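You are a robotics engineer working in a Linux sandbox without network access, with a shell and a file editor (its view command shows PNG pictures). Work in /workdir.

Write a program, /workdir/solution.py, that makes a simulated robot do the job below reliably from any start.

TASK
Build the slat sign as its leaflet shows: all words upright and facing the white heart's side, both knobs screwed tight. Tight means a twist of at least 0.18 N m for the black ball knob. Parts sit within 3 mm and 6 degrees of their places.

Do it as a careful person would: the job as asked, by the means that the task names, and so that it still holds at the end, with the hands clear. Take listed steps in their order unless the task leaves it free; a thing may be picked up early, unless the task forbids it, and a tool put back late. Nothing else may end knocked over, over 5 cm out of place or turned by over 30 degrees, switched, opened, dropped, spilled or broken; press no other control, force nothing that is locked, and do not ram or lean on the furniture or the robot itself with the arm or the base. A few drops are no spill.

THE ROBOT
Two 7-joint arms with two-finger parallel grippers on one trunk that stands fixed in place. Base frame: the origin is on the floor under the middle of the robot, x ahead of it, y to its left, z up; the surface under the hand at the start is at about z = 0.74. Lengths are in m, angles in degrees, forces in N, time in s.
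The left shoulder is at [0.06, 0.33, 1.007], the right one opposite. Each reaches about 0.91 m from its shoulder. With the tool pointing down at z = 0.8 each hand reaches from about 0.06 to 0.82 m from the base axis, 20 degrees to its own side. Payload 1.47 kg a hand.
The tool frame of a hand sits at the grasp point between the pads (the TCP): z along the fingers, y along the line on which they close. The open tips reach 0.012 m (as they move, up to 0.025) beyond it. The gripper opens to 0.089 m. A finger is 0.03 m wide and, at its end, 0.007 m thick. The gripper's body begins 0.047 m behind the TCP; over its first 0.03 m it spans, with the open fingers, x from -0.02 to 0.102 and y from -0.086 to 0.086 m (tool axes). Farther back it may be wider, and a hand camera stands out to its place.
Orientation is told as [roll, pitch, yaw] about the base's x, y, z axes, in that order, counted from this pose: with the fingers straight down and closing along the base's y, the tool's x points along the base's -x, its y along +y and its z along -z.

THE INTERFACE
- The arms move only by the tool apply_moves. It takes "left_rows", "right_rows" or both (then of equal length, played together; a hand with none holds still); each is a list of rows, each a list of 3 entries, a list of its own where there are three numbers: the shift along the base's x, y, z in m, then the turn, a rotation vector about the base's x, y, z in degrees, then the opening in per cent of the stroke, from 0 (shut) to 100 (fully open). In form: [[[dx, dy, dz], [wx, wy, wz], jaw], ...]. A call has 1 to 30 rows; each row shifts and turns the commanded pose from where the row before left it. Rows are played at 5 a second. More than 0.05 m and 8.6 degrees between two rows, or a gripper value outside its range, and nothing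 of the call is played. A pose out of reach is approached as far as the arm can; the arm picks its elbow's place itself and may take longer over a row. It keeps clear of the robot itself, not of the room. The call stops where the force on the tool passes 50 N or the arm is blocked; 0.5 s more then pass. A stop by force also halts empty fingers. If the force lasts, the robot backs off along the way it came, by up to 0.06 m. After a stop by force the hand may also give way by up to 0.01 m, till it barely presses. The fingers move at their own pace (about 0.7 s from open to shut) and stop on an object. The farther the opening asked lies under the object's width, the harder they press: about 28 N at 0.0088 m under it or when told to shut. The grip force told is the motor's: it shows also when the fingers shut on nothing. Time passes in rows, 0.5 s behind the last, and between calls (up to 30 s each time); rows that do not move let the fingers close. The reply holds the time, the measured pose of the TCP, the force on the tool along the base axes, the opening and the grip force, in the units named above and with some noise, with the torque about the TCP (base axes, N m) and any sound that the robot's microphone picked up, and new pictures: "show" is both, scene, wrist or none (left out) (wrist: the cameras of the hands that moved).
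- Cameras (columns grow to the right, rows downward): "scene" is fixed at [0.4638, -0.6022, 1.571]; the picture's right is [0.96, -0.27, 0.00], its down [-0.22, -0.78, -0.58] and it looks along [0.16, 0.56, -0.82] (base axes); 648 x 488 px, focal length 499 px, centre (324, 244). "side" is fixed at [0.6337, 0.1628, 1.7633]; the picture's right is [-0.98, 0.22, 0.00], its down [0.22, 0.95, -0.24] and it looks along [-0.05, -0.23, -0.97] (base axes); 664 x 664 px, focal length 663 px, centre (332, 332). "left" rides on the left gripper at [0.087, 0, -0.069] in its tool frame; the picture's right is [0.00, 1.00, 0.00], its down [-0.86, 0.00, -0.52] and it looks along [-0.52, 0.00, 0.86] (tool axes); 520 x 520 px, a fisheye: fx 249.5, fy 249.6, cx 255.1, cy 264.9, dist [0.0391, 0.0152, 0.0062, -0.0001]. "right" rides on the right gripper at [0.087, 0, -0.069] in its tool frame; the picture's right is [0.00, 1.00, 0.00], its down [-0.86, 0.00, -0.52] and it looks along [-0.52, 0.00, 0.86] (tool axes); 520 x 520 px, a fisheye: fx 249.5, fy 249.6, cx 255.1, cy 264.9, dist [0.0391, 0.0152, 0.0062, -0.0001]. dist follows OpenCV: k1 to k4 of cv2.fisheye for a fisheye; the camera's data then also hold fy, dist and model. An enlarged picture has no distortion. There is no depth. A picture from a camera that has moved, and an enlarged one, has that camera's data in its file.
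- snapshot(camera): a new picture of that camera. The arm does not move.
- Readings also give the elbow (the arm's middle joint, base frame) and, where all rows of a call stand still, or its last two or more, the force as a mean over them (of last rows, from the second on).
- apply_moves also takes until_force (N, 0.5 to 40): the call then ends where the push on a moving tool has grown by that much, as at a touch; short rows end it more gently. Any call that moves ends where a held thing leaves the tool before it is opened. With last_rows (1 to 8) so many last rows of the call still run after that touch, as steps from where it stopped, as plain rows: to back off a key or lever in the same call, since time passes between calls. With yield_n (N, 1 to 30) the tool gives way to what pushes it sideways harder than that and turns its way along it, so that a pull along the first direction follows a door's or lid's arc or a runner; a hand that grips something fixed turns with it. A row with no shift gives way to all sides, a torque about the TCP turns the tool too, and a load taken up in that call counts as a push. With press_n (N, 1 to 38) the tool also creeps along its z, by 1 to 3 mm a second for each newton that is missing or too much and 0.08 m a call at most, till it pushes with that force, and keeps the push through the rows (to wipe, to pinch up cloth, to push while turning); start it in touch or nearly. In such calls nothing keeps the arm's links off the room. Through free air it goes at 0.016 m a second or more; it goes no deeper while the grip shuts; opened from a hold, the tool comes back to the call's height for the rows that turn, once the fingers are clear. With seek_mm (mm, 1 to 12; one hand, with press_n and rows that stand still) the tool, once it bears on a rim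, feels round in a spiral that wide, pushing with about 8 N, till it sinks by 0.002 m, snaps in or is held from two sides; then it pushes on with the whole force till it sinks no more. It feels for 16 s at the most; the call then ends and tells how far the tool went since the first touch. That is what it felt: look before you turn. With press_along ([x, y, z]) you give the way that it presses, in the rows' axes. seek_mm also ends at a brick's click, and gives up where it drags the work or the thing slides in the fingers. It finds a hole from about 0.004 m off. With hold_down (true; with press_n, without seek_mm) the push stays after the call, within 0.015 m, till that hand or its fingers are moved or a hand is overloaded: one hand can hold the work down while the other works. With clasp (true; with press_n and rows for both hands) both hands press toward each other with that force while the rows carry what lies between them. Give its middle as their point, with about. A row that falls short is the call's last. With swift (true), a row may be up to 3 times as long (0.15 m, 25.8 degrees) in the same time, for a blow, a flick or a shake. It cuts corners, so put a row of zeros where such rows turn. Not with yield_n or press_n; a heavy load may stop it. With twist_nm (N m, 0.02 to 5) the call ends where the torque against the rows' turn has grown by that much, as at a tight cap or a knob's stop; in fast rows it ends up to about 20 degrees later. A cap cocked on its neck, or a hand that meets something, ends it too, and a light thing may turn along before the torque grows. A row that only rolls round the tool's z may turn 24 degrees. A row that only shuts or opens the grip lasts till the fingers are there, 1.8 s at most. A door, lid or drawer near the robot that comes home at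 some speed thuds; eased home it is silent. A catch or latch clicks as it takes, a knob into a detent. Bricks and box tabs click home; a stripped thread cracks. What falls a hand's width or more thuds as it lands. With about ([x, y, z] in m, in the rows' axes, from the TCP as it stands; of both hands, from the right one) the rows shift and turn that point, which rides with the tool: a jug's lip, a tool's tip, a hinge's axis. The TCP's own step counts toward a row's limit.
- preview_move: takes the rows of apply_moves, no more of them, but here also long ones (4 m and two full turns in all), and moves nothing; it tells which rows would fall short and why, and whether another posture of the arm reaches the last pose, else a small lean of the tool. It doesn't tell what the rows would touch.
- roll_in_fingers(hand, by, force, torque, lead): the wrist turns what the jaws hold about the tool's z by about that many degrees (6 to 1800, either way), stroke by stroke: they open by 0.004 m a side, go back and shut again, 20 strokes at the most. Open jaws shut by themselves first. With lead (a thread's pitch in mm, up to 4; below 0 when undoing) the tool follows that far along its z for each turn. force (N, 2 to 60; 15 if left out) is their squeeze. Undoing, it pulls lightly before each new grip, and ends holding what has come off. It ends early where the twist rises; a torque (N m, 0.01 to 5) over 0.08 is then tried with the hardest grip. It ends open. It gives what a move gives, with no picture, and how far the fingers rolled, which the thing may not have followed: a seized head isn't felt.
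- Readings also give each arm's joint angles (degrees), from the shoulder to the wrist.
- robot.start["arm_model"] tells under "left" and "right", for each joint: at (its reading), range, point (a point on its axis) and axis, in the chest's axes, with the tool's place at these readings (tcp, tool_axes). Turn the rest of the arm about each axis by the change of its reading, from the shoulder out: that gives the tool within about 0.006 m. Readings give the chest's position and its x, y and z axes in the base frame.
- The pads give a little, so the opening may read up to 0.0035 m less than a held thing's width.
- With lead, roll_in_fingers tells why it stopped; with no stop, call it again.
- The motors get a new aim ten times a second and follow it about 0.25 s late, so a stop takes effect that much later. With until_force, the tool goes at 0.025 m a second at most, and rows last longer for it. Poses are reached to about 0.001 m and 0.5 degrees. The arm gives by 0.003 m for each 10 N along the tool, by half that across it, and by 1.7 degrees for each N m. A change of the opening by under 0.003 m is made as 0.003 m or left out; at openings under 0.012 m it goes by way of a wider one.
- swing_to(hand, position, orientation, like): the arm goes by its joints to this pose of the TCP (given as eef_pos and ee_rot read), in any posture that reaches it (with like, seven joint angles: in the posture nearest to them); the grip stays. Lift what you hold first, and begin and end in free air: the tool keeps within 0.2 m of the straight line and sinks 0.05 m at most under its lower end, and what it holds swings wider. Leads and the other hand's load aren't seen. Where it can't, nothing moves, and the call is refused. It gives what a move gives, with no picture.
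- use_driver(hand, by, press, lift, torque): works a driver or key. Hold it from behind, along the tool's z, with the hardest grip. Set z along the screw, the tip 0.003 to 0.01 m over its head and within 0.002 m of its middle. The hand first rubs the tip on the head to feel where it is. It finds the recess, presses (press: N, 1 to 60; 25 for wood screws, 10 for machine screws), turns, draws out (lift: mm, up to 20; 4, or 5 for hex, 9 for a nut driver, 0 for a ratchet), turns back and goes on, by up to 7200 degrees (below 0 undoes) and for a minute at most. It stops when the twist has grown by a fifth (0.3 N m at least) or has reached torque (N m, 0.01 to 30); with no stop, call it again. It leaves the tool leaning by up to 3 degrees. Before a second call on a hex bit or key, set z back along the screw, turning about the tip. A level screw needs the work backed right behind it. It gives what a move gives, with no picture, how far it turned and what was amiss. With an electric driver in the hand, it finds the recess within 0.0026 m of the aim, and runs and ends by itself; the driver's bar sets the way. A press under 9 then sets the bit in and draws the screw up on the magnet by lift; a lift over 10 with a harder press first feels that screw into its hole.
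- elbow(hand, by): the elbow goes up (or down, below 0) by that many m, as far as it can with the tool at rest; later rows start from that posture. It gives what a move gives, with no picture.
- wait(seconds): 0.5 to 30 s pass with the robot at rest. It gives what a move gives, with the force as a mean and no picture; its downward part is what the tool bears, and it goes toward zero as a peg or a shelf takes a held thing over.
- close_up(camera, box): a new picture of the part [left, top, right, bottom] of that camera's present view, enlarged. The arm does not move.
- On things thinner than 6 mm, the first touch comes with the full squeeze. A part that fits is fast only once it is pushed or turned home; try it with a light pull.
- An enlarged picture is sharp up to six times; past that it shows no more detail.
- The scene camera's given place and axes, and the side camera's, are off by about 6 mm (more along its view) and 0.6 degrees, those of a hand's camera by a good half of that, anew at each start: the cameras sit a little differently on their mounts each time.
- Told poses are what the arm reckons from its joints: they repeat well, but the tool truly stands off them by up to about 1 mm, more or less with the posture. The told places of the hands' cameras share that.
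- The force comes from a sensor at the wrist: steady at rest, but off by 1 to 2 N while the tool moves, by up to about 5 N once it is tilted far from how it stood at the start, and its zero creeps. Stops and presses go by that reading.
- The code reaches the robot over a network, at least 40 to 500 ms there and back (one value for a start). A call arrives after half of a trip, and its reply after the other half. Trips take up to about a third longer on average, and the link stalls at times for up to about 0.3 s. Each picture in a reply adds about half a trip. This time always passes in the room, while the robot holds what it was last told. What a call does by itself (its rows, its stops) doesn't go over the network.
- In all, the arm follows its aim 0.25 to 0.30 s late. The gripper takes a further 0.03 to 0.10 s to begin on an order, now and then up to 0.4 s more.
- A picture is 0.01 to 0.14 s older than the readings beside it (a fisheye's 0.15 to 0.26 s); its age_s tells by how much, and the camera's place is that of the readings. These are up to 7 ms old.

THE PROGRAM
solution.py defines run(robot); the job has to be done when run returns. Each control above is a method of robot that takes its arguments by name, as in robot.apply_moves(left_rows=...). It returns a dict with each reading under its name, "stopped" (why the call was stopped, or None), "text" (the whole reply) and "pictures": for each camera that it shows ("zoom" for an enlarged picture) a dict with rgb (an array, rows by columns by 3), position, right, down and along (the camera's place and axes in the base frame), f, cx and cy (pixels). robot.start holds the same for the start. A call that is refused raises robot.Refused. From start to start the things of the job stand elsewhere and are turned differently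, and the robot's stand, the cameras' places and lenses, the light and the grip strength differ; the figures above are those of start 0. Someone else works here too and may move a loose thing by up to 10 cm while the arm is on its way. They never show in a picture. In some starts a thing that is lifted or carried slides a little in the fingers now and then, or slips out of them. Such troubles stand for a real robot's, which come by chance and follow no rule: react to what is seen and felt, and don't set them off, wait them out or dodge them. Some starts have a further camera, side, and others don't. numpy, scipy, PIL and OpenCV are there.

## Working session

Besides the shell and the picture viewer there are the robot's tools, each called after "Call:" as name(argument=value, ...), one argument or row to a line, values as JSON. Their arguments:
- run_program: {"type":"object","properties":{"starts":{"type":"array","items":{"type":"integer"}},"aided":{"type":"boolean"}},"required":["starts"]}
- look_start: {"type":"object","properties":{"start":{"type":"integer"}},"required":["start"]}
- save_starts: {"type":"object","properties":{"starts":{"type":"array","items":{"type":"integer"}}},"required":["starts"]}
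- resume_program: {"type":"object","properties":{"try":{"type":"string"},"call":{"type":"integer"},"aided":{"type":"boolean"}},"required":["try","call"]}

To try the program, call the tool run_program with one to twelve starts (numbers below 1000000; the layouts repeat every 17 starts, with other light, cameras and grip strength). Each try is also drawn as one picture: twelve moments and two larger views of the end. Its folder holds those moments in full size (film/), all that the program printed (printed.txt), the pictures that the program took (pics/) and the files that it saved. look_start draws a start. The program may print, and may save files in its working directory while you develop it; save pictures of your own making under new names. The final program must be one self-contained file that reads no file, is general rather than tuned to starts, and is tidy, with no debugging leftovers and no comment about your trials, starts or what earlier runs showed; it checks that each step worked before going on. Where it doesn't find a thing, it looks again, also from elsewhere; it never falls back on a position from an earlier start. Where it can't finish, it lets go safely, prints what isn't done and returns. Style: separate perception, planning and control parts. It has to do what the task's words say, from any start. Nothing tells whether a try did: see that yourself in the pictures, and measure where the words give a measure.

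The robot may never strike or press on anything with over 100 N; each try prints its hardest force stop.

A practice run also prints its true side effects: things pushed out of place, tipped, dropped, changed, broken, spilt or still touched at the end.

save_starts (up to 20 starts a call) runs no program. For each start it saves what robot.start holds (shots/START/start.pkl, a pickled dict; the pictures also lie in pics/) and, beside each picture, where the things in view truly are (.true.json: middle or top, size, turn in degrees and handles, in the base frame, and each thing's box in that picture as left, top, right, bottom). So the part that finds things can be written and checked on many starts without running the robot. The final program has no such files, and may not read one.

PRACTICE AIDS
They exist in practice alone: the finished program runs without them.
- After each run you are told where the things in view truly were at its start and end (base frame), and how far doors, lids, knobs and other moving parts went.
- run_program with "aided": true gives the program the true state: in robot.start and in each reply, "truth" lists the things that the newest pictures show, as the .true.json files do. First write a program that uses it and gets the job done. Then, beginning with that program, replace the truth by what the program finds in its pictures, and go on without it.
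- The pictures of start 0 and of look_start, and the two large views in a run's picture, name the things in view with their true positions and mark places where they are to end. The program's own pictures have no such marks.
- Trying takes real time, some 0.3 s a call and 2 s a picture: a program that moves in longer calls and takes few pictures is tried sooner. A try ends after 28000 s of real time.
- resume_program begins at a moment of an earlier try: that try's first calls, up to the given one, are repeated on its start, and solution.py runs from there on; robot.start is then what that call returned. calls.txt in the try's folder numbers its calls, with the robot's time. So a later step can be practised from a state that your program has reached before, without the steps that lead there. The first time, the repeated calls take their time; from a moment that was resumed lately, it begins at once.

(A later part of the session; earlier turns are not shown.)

View /workdir/v/a.png

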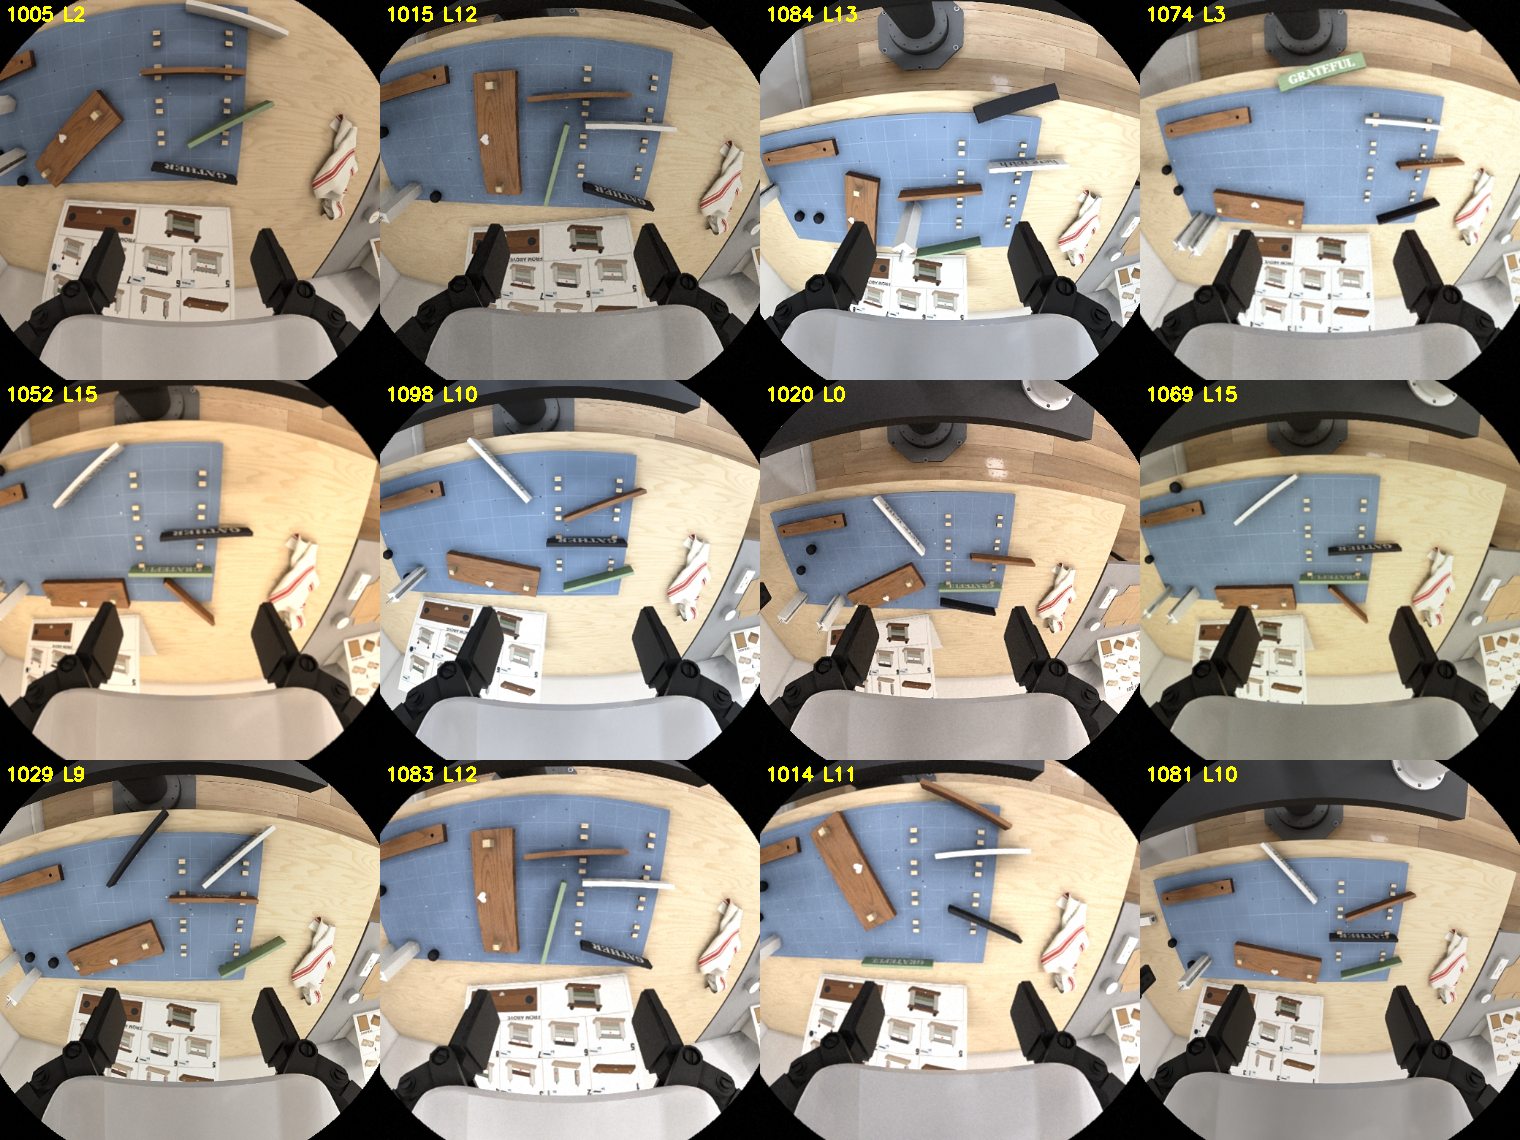

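Call:
run_program(
  starts=[1005,1015,1084,1074,1052,1098,1020,1069,1029,1083,1014,124],
)

```text
start 1005: the program ran to its end; ended at 1220 s after 464 calls; force stops 0; side effects: none; picture: runs/031_start1005/film.png
truly, at the start (base frame, m): sign foot middle [0.486, -0.129, 0.771], turned -55.0 degrees; grooved post middle [0.373, -0.293, 0.826], turned -130.0 degrees; grooved post middle [0.498, -0.304, 0.826], turned 67.0 degrees; brown slat middle [0.364, 0.118, 0.765], turned -89.0 degrees; green slat middle [0.452, 0.184, 0.765], turned 120.0 degrees; white slat middle [0.268, 0.189, 0.765], turned -101.0 degrees; black slat middle [0.553, 0.125, 0.765], turned -100.0 degrees; top rail middle [0.302, -0.318, 0.756], turned -87.0 degrees; black ball knob middle [0.567, -0.323, 0.764], turned -84.0 degrees; black ball knob middle [0.489, -0.385, 0.764], turned -22.0 degrees; slat sign leaflet middle [0.739, -0.002, 0.873], turned -92.0 degrees; blue project board middle [0.414, -0.126, 0.749], turned -89.0 degrees
truly, at the end (base frame, m): sign foot middle [0.487, -0.129, 0.771], turned -55.0 degrees; grooved post middle [0.542, -0.207, 0.848], turned 122.0 degrees; grooved post middle [0.432, -0.052, 0.848], turned -57.0 degrees; brown slat middle [0.487, -0.129, 0.787], turned -54.0 degrees; green slat middle [0.487, -0.13, 0.819], turned -54.0 degrees; white slat middle [0.487, -0.129, 0.851], turned -54.0 degrees; black slat middle [0.487, -0.129, 0.883], turned -54.0 degrees; top rail middle [0.487, -0.129, 0.907], turned 126.0 degrees; black ball knob middle [0.432, -0.052, 0.929], turned 104.0 degrees; black ball knob middle [0.542, -0.207, 0.929], turned 172.0 degrees; tea towel middle [0.558, 0.493, 0.757], its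 own corners [[0.684, 0.495, 0.742], [0.588, 0.503, 0.741], [0.435, 0.425, 0.741], [0.507, 0.535, 0.755]], 19% lying open

start 1015: the program ran to its end; ended at 1276 s after 504 calls; force stops 0; side effects: none; picture: runs/031_start1015/film.png
truly, at the start (base frame, m): sign foot middle [0.42, 0.034, 0.771], turned -3.0 degrees; grooved post middle [0.537, -0.329, 0.826], turned -157.0 degrees; grooved post middle [0.531, -0.232, 0.826], turned -99.0 degrees; brown slat middle [0.348, 0.183, 0.765], turned 94.0 degrees; green slat middle [0.48, 0.14, 0.765], turned 165.0 degrees; white slat middle [0.397, 0.278, 0.765], turned 92.0 degrees; black slat middle [0.549, 0.277, 0.765], turned -107.0 degrees; top rail middle [0.288, -0.178, 0.756], turned -90.0 degrees; black ball knob middle [0.372, -0.275, 0.764], turned -156.0 degrees; black ball knob middle [0.551, -0.164, 0.764], turned 159.0 degrees; blue project board middle [0.41, 0.008, 0.749], turned -92.0 degrees; slat sign leaflet middle [0.731, 0.115, 0.873], turned -83.0 degrees
truly, at the end (base frame, m): sign foot middle [0.419, 0.033, 0.771], turned -3.0 degrees; grooved post middle [0.514, 0.028, 0.848], turned 174.0 degrees; grooved post middle [0.324, 0.039, 0.848], turned -6.0 degrees; brown slat middle [0.419, 0.034, 0.787], turned -3.0 degrees; green slat middle [0.419, 0.033, 0.819], turned -3.0 degrees; white slat middle [0.419, 0.033, 0.851], turned -3.0 degrees; black slat middle [0.419, 0.033, 0.883], turned -3.0 degrees; top rail middle [0.42, 0.034, 0.907], turned -3.0 degrees; black ball knob middle [0.324, 0.039, 0.929], turned -175.0 degrees; black ball knob middle [0.514, 0.028, 0.929], turned -134.0 degrees; tea towel middle [0.558, 0.593, 0.757], its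 own corners [[0.684, 0.595, 0.742], [0.588, 0.603, 0.741], [0.435, 0.525, 0.741], [0.507, 0.635, 0.755]], 19% lying open

start 1084: the program ran to its end; ended at 2041 s after 1066 calls; force stops 0; side effects: none; picture: runs/031_start1084/film.png
truly, at the start (base frame, m): sign foot middle [0.628, -0.072, 0.771], turned -16.0 degrees; grooved post middle [0.598, 0.062, 0.826], turned -54.0 degrees; grooved post middle [0.543, -0.344, 0.826], turned 159.0 degrees; brown slat middle [0.55, 0.123, 0.765], turned 95.0 degrees; green slat middle [0.716, 0.139, 0.765], turned 106.0 degrees; white slat middle [0.488, 0.301, 0.765], turned -85.0 degrees; black slat middle [0.369, 0.269, 0.748], turned -70.0 degrees; top rail middle [0.45, -0.21, 0.756], turned -88.0 degrees; black ball knob middle [0.63, -0.207, 0.764], turned 73.0 degrees; black ball knob middle [0.628, -0.28, 0.764], turned 177.0 degrees; blue project board middle [0.565, -0.02, 0.749], turned -90.0 degrees; slat sign leaflet middle [0.865, -0.02, 0.873], turned -90.0 degrees
truly, at the end (base frame, m): sign foot middle [0.57, -0.051, 0.771], turned -16.0 degrees; grooved post middle [0.478, -0.026, 0.848], turned -15.0 degrees; grooved post middle [0.664, -0.078, 0.848], turned 164.0 degrees; brown slat middle [0.569, -0.051, 0.787], turned -16.0 degrees; green slat middle [0.571, -0.051, 0.819], turned -16.0 degrees; white slat middle [0.571, -0.051, 0.851], turned -16.0 degrees; black slat middle [0.571, -0.052, 0.883], turned -16.0 degrees; top rail middle [0.575, -0.053, 0.92], turned 165.0 degrees; black ball knob middle [0.63, -0.207, 0.764], turned 73.0 degrees; black ball knob middle [0.628, -0.28, 0.764], turned 177.0 degrees

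start 1074: the program did not end by itself; ended at 58 s after 38 calls; force stops 0; side effects: none; picture: runs/031_start1074/film.png
truly, at the start (base frame, m): sign foot middle [0.627, -0.061, 0.771], turned -99.0 degrees; grooved post middle [0.667, -0.261, 0.826], turned -175.0 degrees; grooved post middle [0.678, -0.214, 0.826], turned 178.0 degrees; brown slat middle [0.495, 0.359, 0.765], turned -83.0 degrees; green slat middle [0.317, 0.107, 0.747], turned 107.0 degrees; white slat middle [0.41, 0.275, 0.765], turned -90.0 degrees; black slat middle [0.629, 0.329, 0.765], turned 110.0 degrees; top rail middle [0.4, -0.16, 0.756], turned -88.0 degrees; black ball knob middle [0.508, -0.329, 0.755], turned 162.0 degrees; black ball knob middle [0.569, -0.302, 0.764], turned 96.0 degrees; blue project board middle [0.515, 0.03, 0.749], turned -90.0 degrees; slat sign leaflet middle [0.815, 0.03, 0.873], turned -90.0 degrees
truly, at the end (base frame, m): sign foot middle [0.627, -0.061, 0.771], turned -99.0 degrees; grooved post middle [0.667, -0.261, 0.826], turned -175.0 degrees; grooved post middle [0.678, -0.214, 0.826], turned 178.0 degrees; brown slat middle [0.495, 0.359, 0.765], turned -83.0 degrees; green slat middle [0.317, 0.107, 0.747], turned 107.0 degrees; white slat middle [0.41, 0.275, 0.765], turned -90.0 degrees; black slat middle [0.629, 0.329, 0.765], turned 110.0 degrees; top rail middle [0.4, -0.16, 0.756], turned -88.0 degrees; black ball knob middle [0.508, -0.329, 0.755], turned 162.0 degrees; black ball knob middle [0.569, -0.302, 0.764], turned 96.0 degrees; blue project board middle [0.515, 0.03, 0.749], turned -90.0 degrees

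start 1052: the program ran to its end; ended at 1390 s after 501 calls; force stops 0; side effects: none; picture: runs/031_start1052/film.png
truly, at the start (base frame, m): sign foot middle [0.608, -0.1, 0.771], turned 92.0 degrees; grooved post middle [0.596, -0.429, 0.826], turned 124.0 degrees; grooved post middle [0.601, -0.318, 0.826], turned -169.0 degrees; brown slat middle [0.623, 0.17, 0.765], turned 42.0 degrees; green slat middle [0.54, 0.125, 0.765], turned -90.0 degrees; white slat middle [0.343, -0.023, 0.765], turned 122.0 degrees; black slat middle [0.459, 0.195, 0.765], turned -85.0 degrees; top rail middle [0.35, -0.31, 0.756], turned -88.0 degrees; black ball knob middle [0.284, -0.259, 0.76], turned 116.0 degrees; black ball knob middle [0.473, -0.456, 0.764], turned 114.0 degrees; blue project board middle [0.465, -0.12, 0.749], turned -90.0 degrees; tea towel middle [0.608, 0.443, 0.757], its own corners [[0.734, 0.445, 0.742], [0.638, 0.453, 0.741], [0.485, 0.375, 0.741], [0.557, 0.485, 0.755]], 19% lying open
truly, at the end (base frame, m): sign foot middle [0.548, -0.108, 0.771], turned 97.0 degrees; grooved post middle [0.537, -0.013, 0.848], turned -87.0 degrees; grooved post middle [0.559, -0.202, 0.848], turned 94.0 degrees; brown slat middle [0.548, -0.108, 0.787], turned 97.0 degrees; green slat middle [0.548, -0.108, 0.819], turned 97.0 degrees; white slat middle [0.548, -0.108, 0.851], turned 97.0 degrees; black slat middle [0.548, -0.108, 0.883], turned 97.0 degrees; top rail middle [0.547, -0.108, 0.907], turned 97.0 degrees; black ball knob middle [0.559, -0.202, 0.929], turned -134.0 degrees; black ball knob middle [0.537, -0.013, 0.929], turned -83.0 degrees; tea towel middle [0.608, 0.443, 0.757], its own corners [[0.734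, 0.445, 0.742], [0.638, 0.453, 0.741], [0.485, 0.375, 0.741], [0.557, 0.485, 0.755]], 19% lying open

start 1098: the program ran to its end; ended at 1346 s after 481 calls; force stops 0; side effects: none; picture: runs/031_start1098/film.png
truly, at the start (base frame, m): sign foot middle [0.56, -0.004, 0.771], turned 77.0 degrees; grooved post middle [0.556, -0.237, 0.826], turned 101.0 degrees; grooved post middle [0.409, -0.481, 0.756], turned -108.0 degrees; brown slat middle [0.397, 0.256, 0.765], turned 113.0 degrees; green slat middle [0.572, 0.256, 0.765], turned 107.0 degrees; white slat middle [0.325, 0.055, 0.765], turned -140.0 degrees; black slat middle [0.48, 0.225, 0.765], turned -90.0 degrees; top rail middle [0.35, -0.21, 0.756], turned -88.0 degrees; black ball knob middle [0.492, -0.348, 0.764], turned -87.0 degrees; black ball knob middle [0.573, -0.3, 0.764], turned -125.0 degrees; blue project board middle [0.465, -0.02, 0.749], turned -90.0 degrees; slat sign leaflet middle [0.772, -0.093, 0.873], turned -96.0 degrees
truly, at the end (base frame, m): sign foot middle [0.561, -0.005, 0.771], turned 76.0 degrees; grooved post middle [0.538, -0.097, 0.848], turned 73.0 degrees; grooved post middle [0.584, 0.087, 0.848], turned -107.0 degrees; brown slat middle [0.561, -0.005, 0.787], turned 77.0 degrees; green slat middle [0.561, -0.005, 0.819], turned 77.0 degrees; white slat middle [0.561, -0.005, 0.851], turned 77.0 degrees; black slat middle [0.561, -0.005, 0.883], turned 77.0 degrees; top rail middle [0.561, -0.006, 0.907], turned -104.0 degrees; black ball knob middle [0.538, -0.097, 0.929], turned 58.0 degrees; black ball knob middle [0.584, 0.087, 0.929], turned 19.0 degrees; tea towel middle [0.608, 0.543, 0.757], its own corners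 [[0.734, 0.545, 0.742], [0.638, 0.553, 0.741], [0.485, 0.475, 0.741], [0.557, 0.585, 0.755]], 19% lying open

start 1020: the program ran to its end; ended at 1290 s after 456 calls; force stops 0; side effects: none; picture: runs/031_start1020/film.png
truly, at the start (base frame, m): sign foot middle [0.592, -0.068, 0.771], turned 116.0 degrees; grooved post middle [0.632, -0.393, 0.826], turned 75.0 degrees; grooved post middle [0.637, -0.231, 0.826], turned 180.0 degrees; brown slat middle [0.491, 0.257, 0.765], turned 85.0 degrees; green slat middle [0.575, 0.178, 0.765], turned -89.0 degrees; white slat middle [0.405, 0.007, 0.765], turned -144.0 degrees; black slat middle [0.647, 0.179, 0.765], turned 76.0 degrees; top rail middle [0.39, -0.259, 0.756], turned -87.0 degrees; black ball knob middle [0.457, -0.268, 0.764], turned -111.0 degrees; black ball knob middle [0.525, -0.341, 0.764], turned -110.0 degrees; blue project board middle [0.503, -0.068, 0.749], turned -89.0 degrees
truly, at the end (base frame, m): sign foot middle [0.592, -0.067, 0.771], turned 115.0 degrees; grooved post middle [0.632, -0.153, 0.848], turned 113.0 degrees; grooved post middle [0.551, 0.019, 0.848], turned -68.0 degrees; brown slat middle [0.592, -0.067, 0.787], turned 116.0 degrees; green slat middle [0.592, -0.067, 0.819], turned 116.0 degrees; white slat middle [0.592, -0.068, 0.851], turned 116.0 degrees; black slat middle [0.592, -0.068, 0.883], turned 116.0 degrees; top rail middle [0.592, -0.068, 0.907], turned -65.0 degrees; black ball knob middle [0.632, -0.153, 0.929], turned -106.0 degrees; black ball knob middle [0.551, 0.019, 0.929], turned -108.0 degrees

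start 1069: the program ran to its end; ended at 1486 s after 565 calls; force stops 0; side effects: none; picture: runs/031_start1069/film.png
truly, at the start (base frame, m): sign foot middle [0.608, -0.1, 0.771], turned 92.0 degrees; grooved post middle [0.596, -0.429, 0.826], turned 124.0 degrees; grooved post middle [0.601, -0.318, 0.826], turned -169.0 degrees; brown slat middle [0.623, 0.17, 0.765], turned 42.0 degrees; green slat middle [0.54, 0.125, 0.765], turned -90.0 degrees; white slat middle [0.343, -0.023, 0.765], turned 122.0 degrees; black slat middle [0.459, 0.195, 0.765], turned -85.0 degrees; top rail middle [0.35, -0.31, 0.756], turned -88.0 degrees; black ball knob middle [0.284, -0.259, 0.76], turned 116.0 degrees; black ball knob middle [0.473, -0.456, 0.764], turned 114.0 degrees; blue project board middle [0.465, -0.12, 0.749], turned -90.0 degrees; slat sign leaflet middle [0.808, -0.158, 0.873], turned -81.0 degrees
truly, at the end (base frame, m): sign foot middle [0.552, -0.108, 0.771], turned 92.0 degrees; grooved post middle [0.554, -0.203, 0.848], turned 89.0 degrees; grooved post middle [0.549, -0.013, 0.848], turned -92.0 degrees; brown slat middle [0.552, -0.108, 0.787], turned 92.0 degrees; green slat middle [0.552, -0.108, 0.819], turned 92.0 degrees; white slat middle [0.552, -0.108, 0.851], turned 92.0 degrees; black slat middle [0.552, -0.108, 0.883], turned 92.0 degrees; top rail middle [0.551, -0.108, 0.907], turned -88.0 degrees; black ball knob middle [0.554, -0.203, 0.929], turned 43.0 degrees; black ball knob middle [0.549, -0.013, 0.929], turned 96.0 degrees; tea towel middle [0.608, 0.443, 0.757], its own corners [[0.734, 0.445, 0.742], [0.638, 0.453, 0.741], [0.485, 0.375, 0.741], [0.557, 0.485, 0.755]], 19% lying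 open

start 1029: the program ran to its end; ended at 1246 s after 454 calls; force stops 0; side effects: none; picture: runs/031_start1029/film.png
truly, at the start (base frame, m): sign foot middle [0.544, 0.001, 0.771], turned 108.0 degrees; grooved post middle [0.624, -0.286, 0.826], turned -141.0 degrees; grooved post middle [0.564, -0.348, 0.826], turned 13.0 degrees; brown slat middle [0.424, 0.227, 0.765], turned -89.0 degrees; green slat middle [0.556, 0.327, 0.765], turned 119.0 degrees; white slat middle [0.341, 0.266, 0.765], turned -46.0 degrees; black slat middle [0.329, 0.084, 0.765], turned -42.0 degrees; top rail middle [0.359, -0.208, 0.756], turned -87.0 degrees; black ball knob middle [0.562, -0.274, 0.764], turned 28.0 degrees; black ball knob middle [0.579, -0.188, 0.764], turned -70.0 degrees; blue project board middle [0.472, -0.017, 0.749], turned -89.0 degrees; slat sign leaflet middle [0.798, 0.052, 0.873], turned -96.0 degrees
truly, at the end (base frame, m): sign foot middle [0.545, 0.0, 0.771], turned 107.0 degrees; grooved post middle [0.573, -0.091, 0.848], turned 104.0 degrees; grooved post middle [0.516, 0.091, 0.848], turned -75.0 degrees; brown slat middle [0.544, 0.0, 0.787], turned 108.0 degrees; green slat middle [0.545, 0.0, 0.819], turned 108.0 degrees; white slat middle [0.545, 0.0, 0.851], turned 108.0 degrees; black slat middle [0.545, 0.0, 0.883], turned 108.0 degrees; top rail middle [0.545, 0.001, 0.907], turned 107.0 degrees; black ball knob middle [0.516, 0.091, 0.929], turned 25.0 degrees; black ball knob middle [0.573, -0.091, 0.929], turned 106.0 degrees; tea towel middle [0.608, 0.543, 0.757], its own corners [[0.734, 0.545, 0.742], [0.639, 0.553, 0.741], [0.485, 0.475, 0.741], [0.557, 0.584, 0.755]], 19% lying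 open

start 1083: the program ran to its end; ended at 1302 s after 508 calls; force stops 0; side effects: none; picture: runs/031_start1083/film.png
truly, at the start (base frame, m): sign foot middle [0.42, 0.034, 0.771], turned -3.0 degrees; grooved post middle [0.537, -0.329, 0.826], turned -157.0 degrees; grooved post middle [0.531, -0.232, 0.826], turned -99.0 degrees; brown slat middle [0.348, 0.183, 0.765], turned 94.0 degrees; green slat middle [0.48, 0.14, 0.765], turned 165.0 degrees; white slat middle [0.397, 0.278, 0.765], turned 92.0 degrees; black slat middle [0.549, 0.277, 0.765], turned -107.0 degrees; top rail middle [0.288, -0.178, 0.756], turned -90.0 degrees; black ball knob middle [0.372, -0.275, 0.764], turned -156.0 degrees; black ball knob middle [0.551, -0.164, 0.764], turned 159.0 degrees; blue project board middle [0.41, 0.008, 0.749], turned -92.0 degrees; slat sign leaflet middle [0.731, 0.115, 0.873], turned -83.0 degrees
truly, at the end (base frame, m): sign foot middle [0.42, 0.034, 0.771], turned -3.0 degrees; grooved post middle [0.515, 0.029, 0.848], turned 174.0 degrees; grooved post middle [0.326, 0.039, 0.848], turned -6.0 degrees; brown slat middle [0.421, 0.034, 0.787], turned -3.0 degrees; green slat middle [0.421, 0.034, 0.819], turned -3.0 degrees; white slat middle [0.42, 0.034, 0.851], turned -3.0 degrees; black slat middle [0.42, 0.034, 0.883], turned -3.0 degrees; top rail middle [0.421, 0.034, 0.907], turned -3.0 degrees; black ball knob middle [0.515, 0.029, 0.929], turned -92.0 degrees; black ball knob middle [0.326, 0.039, 0.929], turned -136.0 degrees; tea towel middle [0.558, 0.593, 0.757], its own corners [[0.684, 0.595, 0.742], [0.588, 0.603, 0.741], [0.435, 0.525, 0.741], [0.507, 0.635, 0.755]], 19% lying open

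start 1014: the program ran to its end; ended at 1291 s after 456 calls; force stops 0; side effects: none; picture: runs/031_start1014/film.png
truly, at the start (base frame, m): sign foot middle [0.37, 0.092, 0.771], turned -156.0 degrees; grooved post middle [0.517, -0.211, 0.826], turned -16.0 degrees; grooved post middle [0.449, -0.304, 0.826], turned -136.0 degrees; brown slat middle [0.255, 0.311, 0.765], turned -116.0 degrees; green slat middle [0.578, 0.162, 0.765], turned -92.0 degrees; white slat middle [0.341, 0.343, 0.765], turned 97.0 degrees; black slat middle [0.482, 0.36, 0.765], turned 67.0 degrees; top rail middle [0.29, -0.156, 0.756], turned -90.0 degrees; black ball knob middle [0.359, -0.182, 0.764], turned -81.0 degrees; black ball knob middle [0.438, -0.244, 0.764], turned 69.0 degrees; blue project board middle [0.41, 0.031, 0.749], turned -92.0 degrees; slat sign leaflet middle [0.741, 0.115, 0.873], turned -94.0 degrees; tea towel middle [0.558, 0.593, 0.757], its own corners [[0.684, 0.595, 0.742], [0.588, 0.603, 0.741], [0.435, 0.525, 0.741], [0.507, 0.635, 0.755]], 19% lying open
truly, at the end (base frame, m): sign foot middle [0.37, 0.093, 0.771], turned -158.0 degrees; grooved post middle [0.282, 0.056, 0.848], turned 20.0 degrees; grooved post middle [0.458, 0.129, 0.848], turned -160.0 degrees; brown slat middle [0.37, 0.093, 0.787], turned -157.0 degrees; green slat middle [0.37, 0.093, 0.819], turned -157.0 degrees; white slat middle [0.37, 0.093, 0.851], turned -157.0 degrees; black slat middle [0.37, 0.093, 0.883], turned -157.0 degrees; top rail middle [0.369, 0.093, 0.907], turned 23.0 degrees; black ball knob middle [0.282, 0.057, 0.929], turned -79.0 degrees; black ball knob middle [0.458, 0.129, 0.929], turned -20.0 degrees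; tea towel middle [0.558, 0.593, 0.757], its own corners [[0.684, 0.595, 0.742], [0.588, 0.603, 0.741], [0.435, 0.525, 0.741], [0.507, 0.635, 0.755]], 19% lying open

start 124: the program ran to its end; ended at 1369 s after 548 calls; force stops 0; side effects: none; picture: runs/031_start124/film.png
truly, at the start (base frame, m): sign foot middle [0.502, -0.068, 0.771], turned 110.0 degrees; grooved post middle [0.554, -0.343, 0.826], turned -167.0 degrees; grooved post middle [0.436, -0.339, 0.826], turned -23.0 degrees; brown slat middle [0.539, 0.171, 0.765], turned 83.0 degrees; green slat middle [0.261, 0.231, 0.765], turned 68.0 degrees; white slat middle [0.372, 0.258, 0.765], turned 87.0 degrees; black slat middle [0.429, 0.166, 0.765], turned -91.0 degrees; top rail middle [0.293, -0.267, 0.756], turned -89.0 degrees; black ball knob middle [0.219, -0.306, 0.754], turned 90.0 degrees; black ball knob middle [0.56, -0.256, 0.764], turned 124.0 degrees; blue project board middle [0.41, -0.079, 0.749], turned -91.0 degrees; slat sign leaflet middle [0.719, -0.057, 0.873], turned -87.0 degrees
truly, at the end (base frame, m): sign foot middle [0.5, -0.067, 0.771], turned 110.0 degrees; grooved post middle [0.467, 0.022, 0.848], turned -73.0 degrees; grooved post middle [0.532, -0.156, 0.848], turned 107.0 degrees; brown slat middle [0.5, -0.067, 0.787], turned 110.0 degrees; green slat middle [0.5, -0.067, 0.819], turned 111.0 degrees; white slat middle [0.5, -0.067, 0.851], turned 111.0 degrees; black slat middle [0.5, -0.067, 0.883], turned 111.0 degrees; top rail middle [0.5, -0.068, 0.907], turned -70.0 degrees; black ball knob middle [0.467, 0.022, 0.929], turned 3.0 degrees; black ball knob middle [0.532, -0.156, 0.929], turned -144.0 degrees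; tea towel middle [0.558, 0.493, 0.757], its own corners [[0.684, 0.495, 0.742], [0.589, 0.503, 0.741], [0.435, 0.425, 0.741], [0.507, 0.534, 0.755]], 19% lying open
```

```bash
cd /workdir; tail -30 runs/031_start1074/printed.txt; tail -20 runs/031_start1074/out.txt | cut -c1-200; cat runs/031_start1084/printed.txt | tail; python3 s.py '031*'
```

```text
   #13 t19 apply l  [ 420.1  379.9 1039.6] [-0.1, -0.2, -164.9] F[-0.2, -0.4, 0.0] M-0.01 w88.9  
   #13 t19 apply r  [ 400.1 -100.  1040.4] [-0.1, -0.1, 179.9] F[0.3, -0.3, -0.1] M0.0 w88.9  
   #16 t24 apply l  [ 419.8  380.2 1039.6] [-0.1, 0.0, -79.9] F[0.2, -0.2, 0.2] M0.0 w88.9  
   #16 t24 apply r  [ 399.9 -100.1 1040.2] [0.0, -0.1, 94.9] F[0.3, -0.3, -0.1] M-0.01 w88.9  
   #19 t30 apply l  [ 599.6  360.6 1039.9] [-0.1, -0.1, -179.9] F[0.6, -0.2, 0.1] M0.0 w88.9  
   #19 t30 apply r  [ 580.3 -100.5 1040. ] [0.2, -0.1, 179.7] F[0.2, -0.1, -0.1] M0.01 w88.9  
   #22 t34 apply l  [ 579.5  101.1 1039.8] [-0.1, -0.1, -179.9] F[0.3, -0.5, 0.2] M0.0 w88.9  
   #22 t34 apply r  [ 600.5 -360.  1040.1] [0.1, -0.1, 179.8] F[0.2, -0.2, 0.1] M0.0 w88.9  
   #25 t40 apply l  [ 399.   100.6 1039.6] [-0.1, 0.1, -94.8] F[0.4, -0.7, 0.7] M-0.01 w88.9  
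   #25 t40 apply r  [ 420.8 -379.1 1039.7] [0.0, -0.3, 80.0] F[0.4, 0.1, 0.0] M0.0 w88.9  
   #28 t45 apply l  [ 399.1  100.5 1039.9] [0.0, 0.0, -179.8] F[0.3, -0.5, 0.1] M-0.01 w88.9  
   #28 t45 apply r  [ 421.  -379.2 1039.9] [0.0, 0.0, 165.0] F[0.2, 0.0, 0.0] M-0.01 w88.9  
   #31 t50 apply l  [ 399.2  100.7 1039.9] [0.0, 0.1, 95.2] F[0.3, -0.4, 0.1] M0.0 w88.9  
   #31 t50 apply r  [ 420.6 -379.  1039.6] [0.1, -0.1, -110.1] F[0.1, 0.0, 0.2] M0.0 w88.9  
   #34 t55 apply l  [ 399.1  100.7 1040.1] [-0.1, 0.1, 10.1] F[0.1, -0.6, 0.0] M-0.01 w88.9  
   #34 t55 apply r  [ 421.  -378.9 1039.6] [0.0, -0.1, -25.0] F[0.1, -0.1, 0.1] M-0.01 w88.9  
calibration [  1.4  -2.2  -1.7  -0.3   0.5 748.6] 3600 0.52
calibration [ -1.5   1.6  -1.5  -0.3   0.3 748.5] 3593 0.45
  found #38 foot [626.3 -60.5 769.1] y-99.2 T0.0  o0.96 d0.65 f0.86 
  found #38 first post [ 678.  -213.4  824.9] y-1.6 T0.1 ch 0.1mm 0.1deg o0.87 d0.68 f0.85 
##### 031_start124
foot@45 firstpost@85 14.8 secondpos@147 15.5 brownslat@209 15.6 greenslat@282 15.5 whiteslat@365 15.1 blackslat@443 15.0 rail@511  refit #299 rail [ 288.1 -264.4 755.6] y87.0 T0.0 ch 4.2mm 4.1deg o0.06 d0.16 f0.00 
Setback: the rail isn't where it was.
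rail@583 14.6 firstknob@653 -0.8 4.2 secondkno@961    via second knob left [-1.  0.  0.] [ 0.33 -0.02]
   via second knob left [-0.3  0.   1. ] [ 0.33 -0.02]
-0.3 4.5 The sign is built and both knobs are tight.
##### 031_start1005
foot@39 firstpost@79 14.9 secondpos@143 15.2 brownslat@207 15.1 greenslat@279 15.4 whiteslat@362 14.8 blackslat@443 15.5 rail@516 0.2 -0.3 14.6 firstknob@611 -1.4 3.7 secondkno@909 -1.8 3.4 The sign is built and both knobs are tight.
##### 031_start1014
foot@47 firstpost@90 15.4 secondpos@168 14.7 brownslat@245 14.5 greenslat@325 14.9 whiteslat@403 14.8 blackslat@484 14.7 rail@559 15.0 firstknob@638 -0.2 4.7  refit #391 second post [457.1 129.5 848.3] y-156.8 T0.1 ch 0.7mm 0.1deg o0.60 d0.75 f0.98 
secondkno@958 -0.0 5.3 The sign is built and both knobs are tight.
##### 031_start1015
foot@38 firstpost@82 14.5 secondpos@145 15.2 brownslat@204 15.4 greenslat@275 15.5 whiteslat@356 15.0 blackslat@429 14.6 rail@495 15.1 firstknob@568  refit #346 first knob [ 374.4 -277.4 762.7] y-0.0 T0.0 ch 4.0mm 0.0deg o0.17 d0.14 f0.00 
Setback: the first knob isn't where it was.
firstknob@648 0.3 5.2 secondkno@965 -0.3 4.7 The sign is built and both knobs are tight.
##### 031_start1020
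foot@44 firstpost@87 15.1 secondpos@152 14.5 brownslat@222 14.6 greenslat@297 14.5 whiteslat@378 14.8 blackslat@458 15.2 rail@533  held #310 rail [ 521.7 -102.2 992.4] y115.7 T0.4 ch 0.7mm 0.3deg o0.61 d0.75 f0.99 
15.1 firstknob@605 -1.6 3.5 secondkno@980 -1.8 3.3 The sign is built and both knobs are tight.
##### 031_start1029
foot@44 firstpost@87 3.2 14.5 secondpos@167 14.6 brownslat@239 14.6 greenslat@312 14.9 whiteslat@389 15.2 blackslat@472 15.5 rail@556 15.3 firstknob@627 -0.8 4.1 secondkno@939 -0.8 4.0 The sign is built and both knobs are tight.
##### 031_start1052
foot@46 firstpost@131 14.4 secondpos@203 14.6 brownslat@280 15.0 greenslat@364 14.9 whiteslat@456 15.0 blackslat@537 15.2 rail@622 15.1 firstknob@694    via first knob left [0. 0. 1.] [ 0.41 -0.06]
-1.1 3.7 secondkno@1079 -1.3 3.7 The sign is built and both knobs are tight.
##### 031_start1069
foot@48 firstpost@131 14.6 secondpos@197 4.0 14.1 brownslat@272 14.5 greenslat@353 15.2 whiteslat@441 15.5 blackslat@516 15.2 rail@598 Setback: the fingers didn't get hold of the rail.
rail@678 15.2 firstknob@755    via first knob left [0. 0. 1.] [ 0.41 -0.06]
-1.6 3.7 secondkno@1154 -1.2 3.5 The sign is built and both knobs are tight.
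##### 031_start1074
##### 031_start1083
foot@40 firstpost@90 14.7 secondpos@156 14.8 brownslat@216 15.4 greenslat@290 14.9 whiteslat@373 15.4 blackslat@445    #267 t491 swing l  [ 426.3  113.7 102 STOP stopped (left hand): the held thing left the tool; the commanded pose is now the measured one heard: thud
Setback: the left hand didn't get there: stopped (left hand): the held thing left the tool; the commanded pose is now the measured one.
blackslat@538 15.1 rail@619 14.9 firstknob@689 -0.4 4.5 secondkno@994 -0.3 4.7 The sign is built and both knobs are tight.
##### 031_start1084
foot@51 firstpost@142 14.9 secondpos@216 15.0 brownslat@295 15.3 greenslat@380 15.7 whiteslat@468 15.3 blackslat@549 word matches [0.04 0.   0.01 0.  ]
   via black slat left [1. 0. 0.] [0.59 0.07]
swing refused
   via black slat left [0. 0. 1.] [0.48 0.1 ]
15.5 rail@740 Setback: the fingers met something on their way to the rail.
rail@826 12.7    seated rail 11.8 6.7 False
   seated rail 11.9 6.7 False
   seated rail 12.0 6.7 False
Setback: the rail doesn't go all the way down.
rail@1024    seated rail 11.9 6.8 False
   seated rail 12.0 6.7 False
   seated rail 12.0 6.7 False
Setback: the rail doesn't go all the way down.
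rail@1159    seated rail 11.7 6.8 False
   seated rail 12.0 6.8 False
   seated rail 12.1 6.9 False
Setback: the rail doesn't go all the way down.
rail@1291    seated rail 12.0 6.9 False
   seated rail 11.2 4.7 False
   seated rail 7.9 3.7 False
Setback: the rail doesn't go all the way down.
rail@1426    seated rail 9.8 4.7 False
   seated rail 9.6 3.0 False
   seated rail 10.2 4.6 False
Setback: the rail doesn't go all the way down.
rail@1560    seated rail 4.2 2.6 False
 refit #813 rail [575.5 -49.6 911.3] y-18.0 T1.7 ch 0.6mm 0.1deg o0.53 d0.35 f0.81 
   seated rail 11.9 6.8 False
   seated rail 12.0 6.7 False
Setback: the rail doesn't go all the way down.
rail@1693    seated rail 11.8 6.9 False
   seated rail 12.0 6.7 False
   seated rail 11.9 6.7 False
Setback: the rail doesn't go all the way down.
rail@1827    seated rail 11.7 6.8 False
   seated rail 12.4 6.8 False
   seated rail 11.9 6.8 False
Setback: the rail doesn't go all the way down.
rail@1960    seated rail 11.9 6.9 False
   seated rail 11.9 6.8 False
   seated rail 12.0 6.8 False
Setback: the rail doesn't go all the way down.
The sign isn't finished. Not in place: rail, first knob, second knob.
##### 031_start1098
foot@41 firstpost@84 14.8 secondpos@148    via second post right [0. 0. 1.] [ 0.44 -0.05]
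15.2 brownslat@262 15.3 greenslat@328 15.1 whiteslat@403 15.2 blackslat@477 15.1 rail@548 15.3 firstknob@620 -0.8 4.2 secondkno@1008 -1.2 4.0 The sign is built and both knobs are tight.
```

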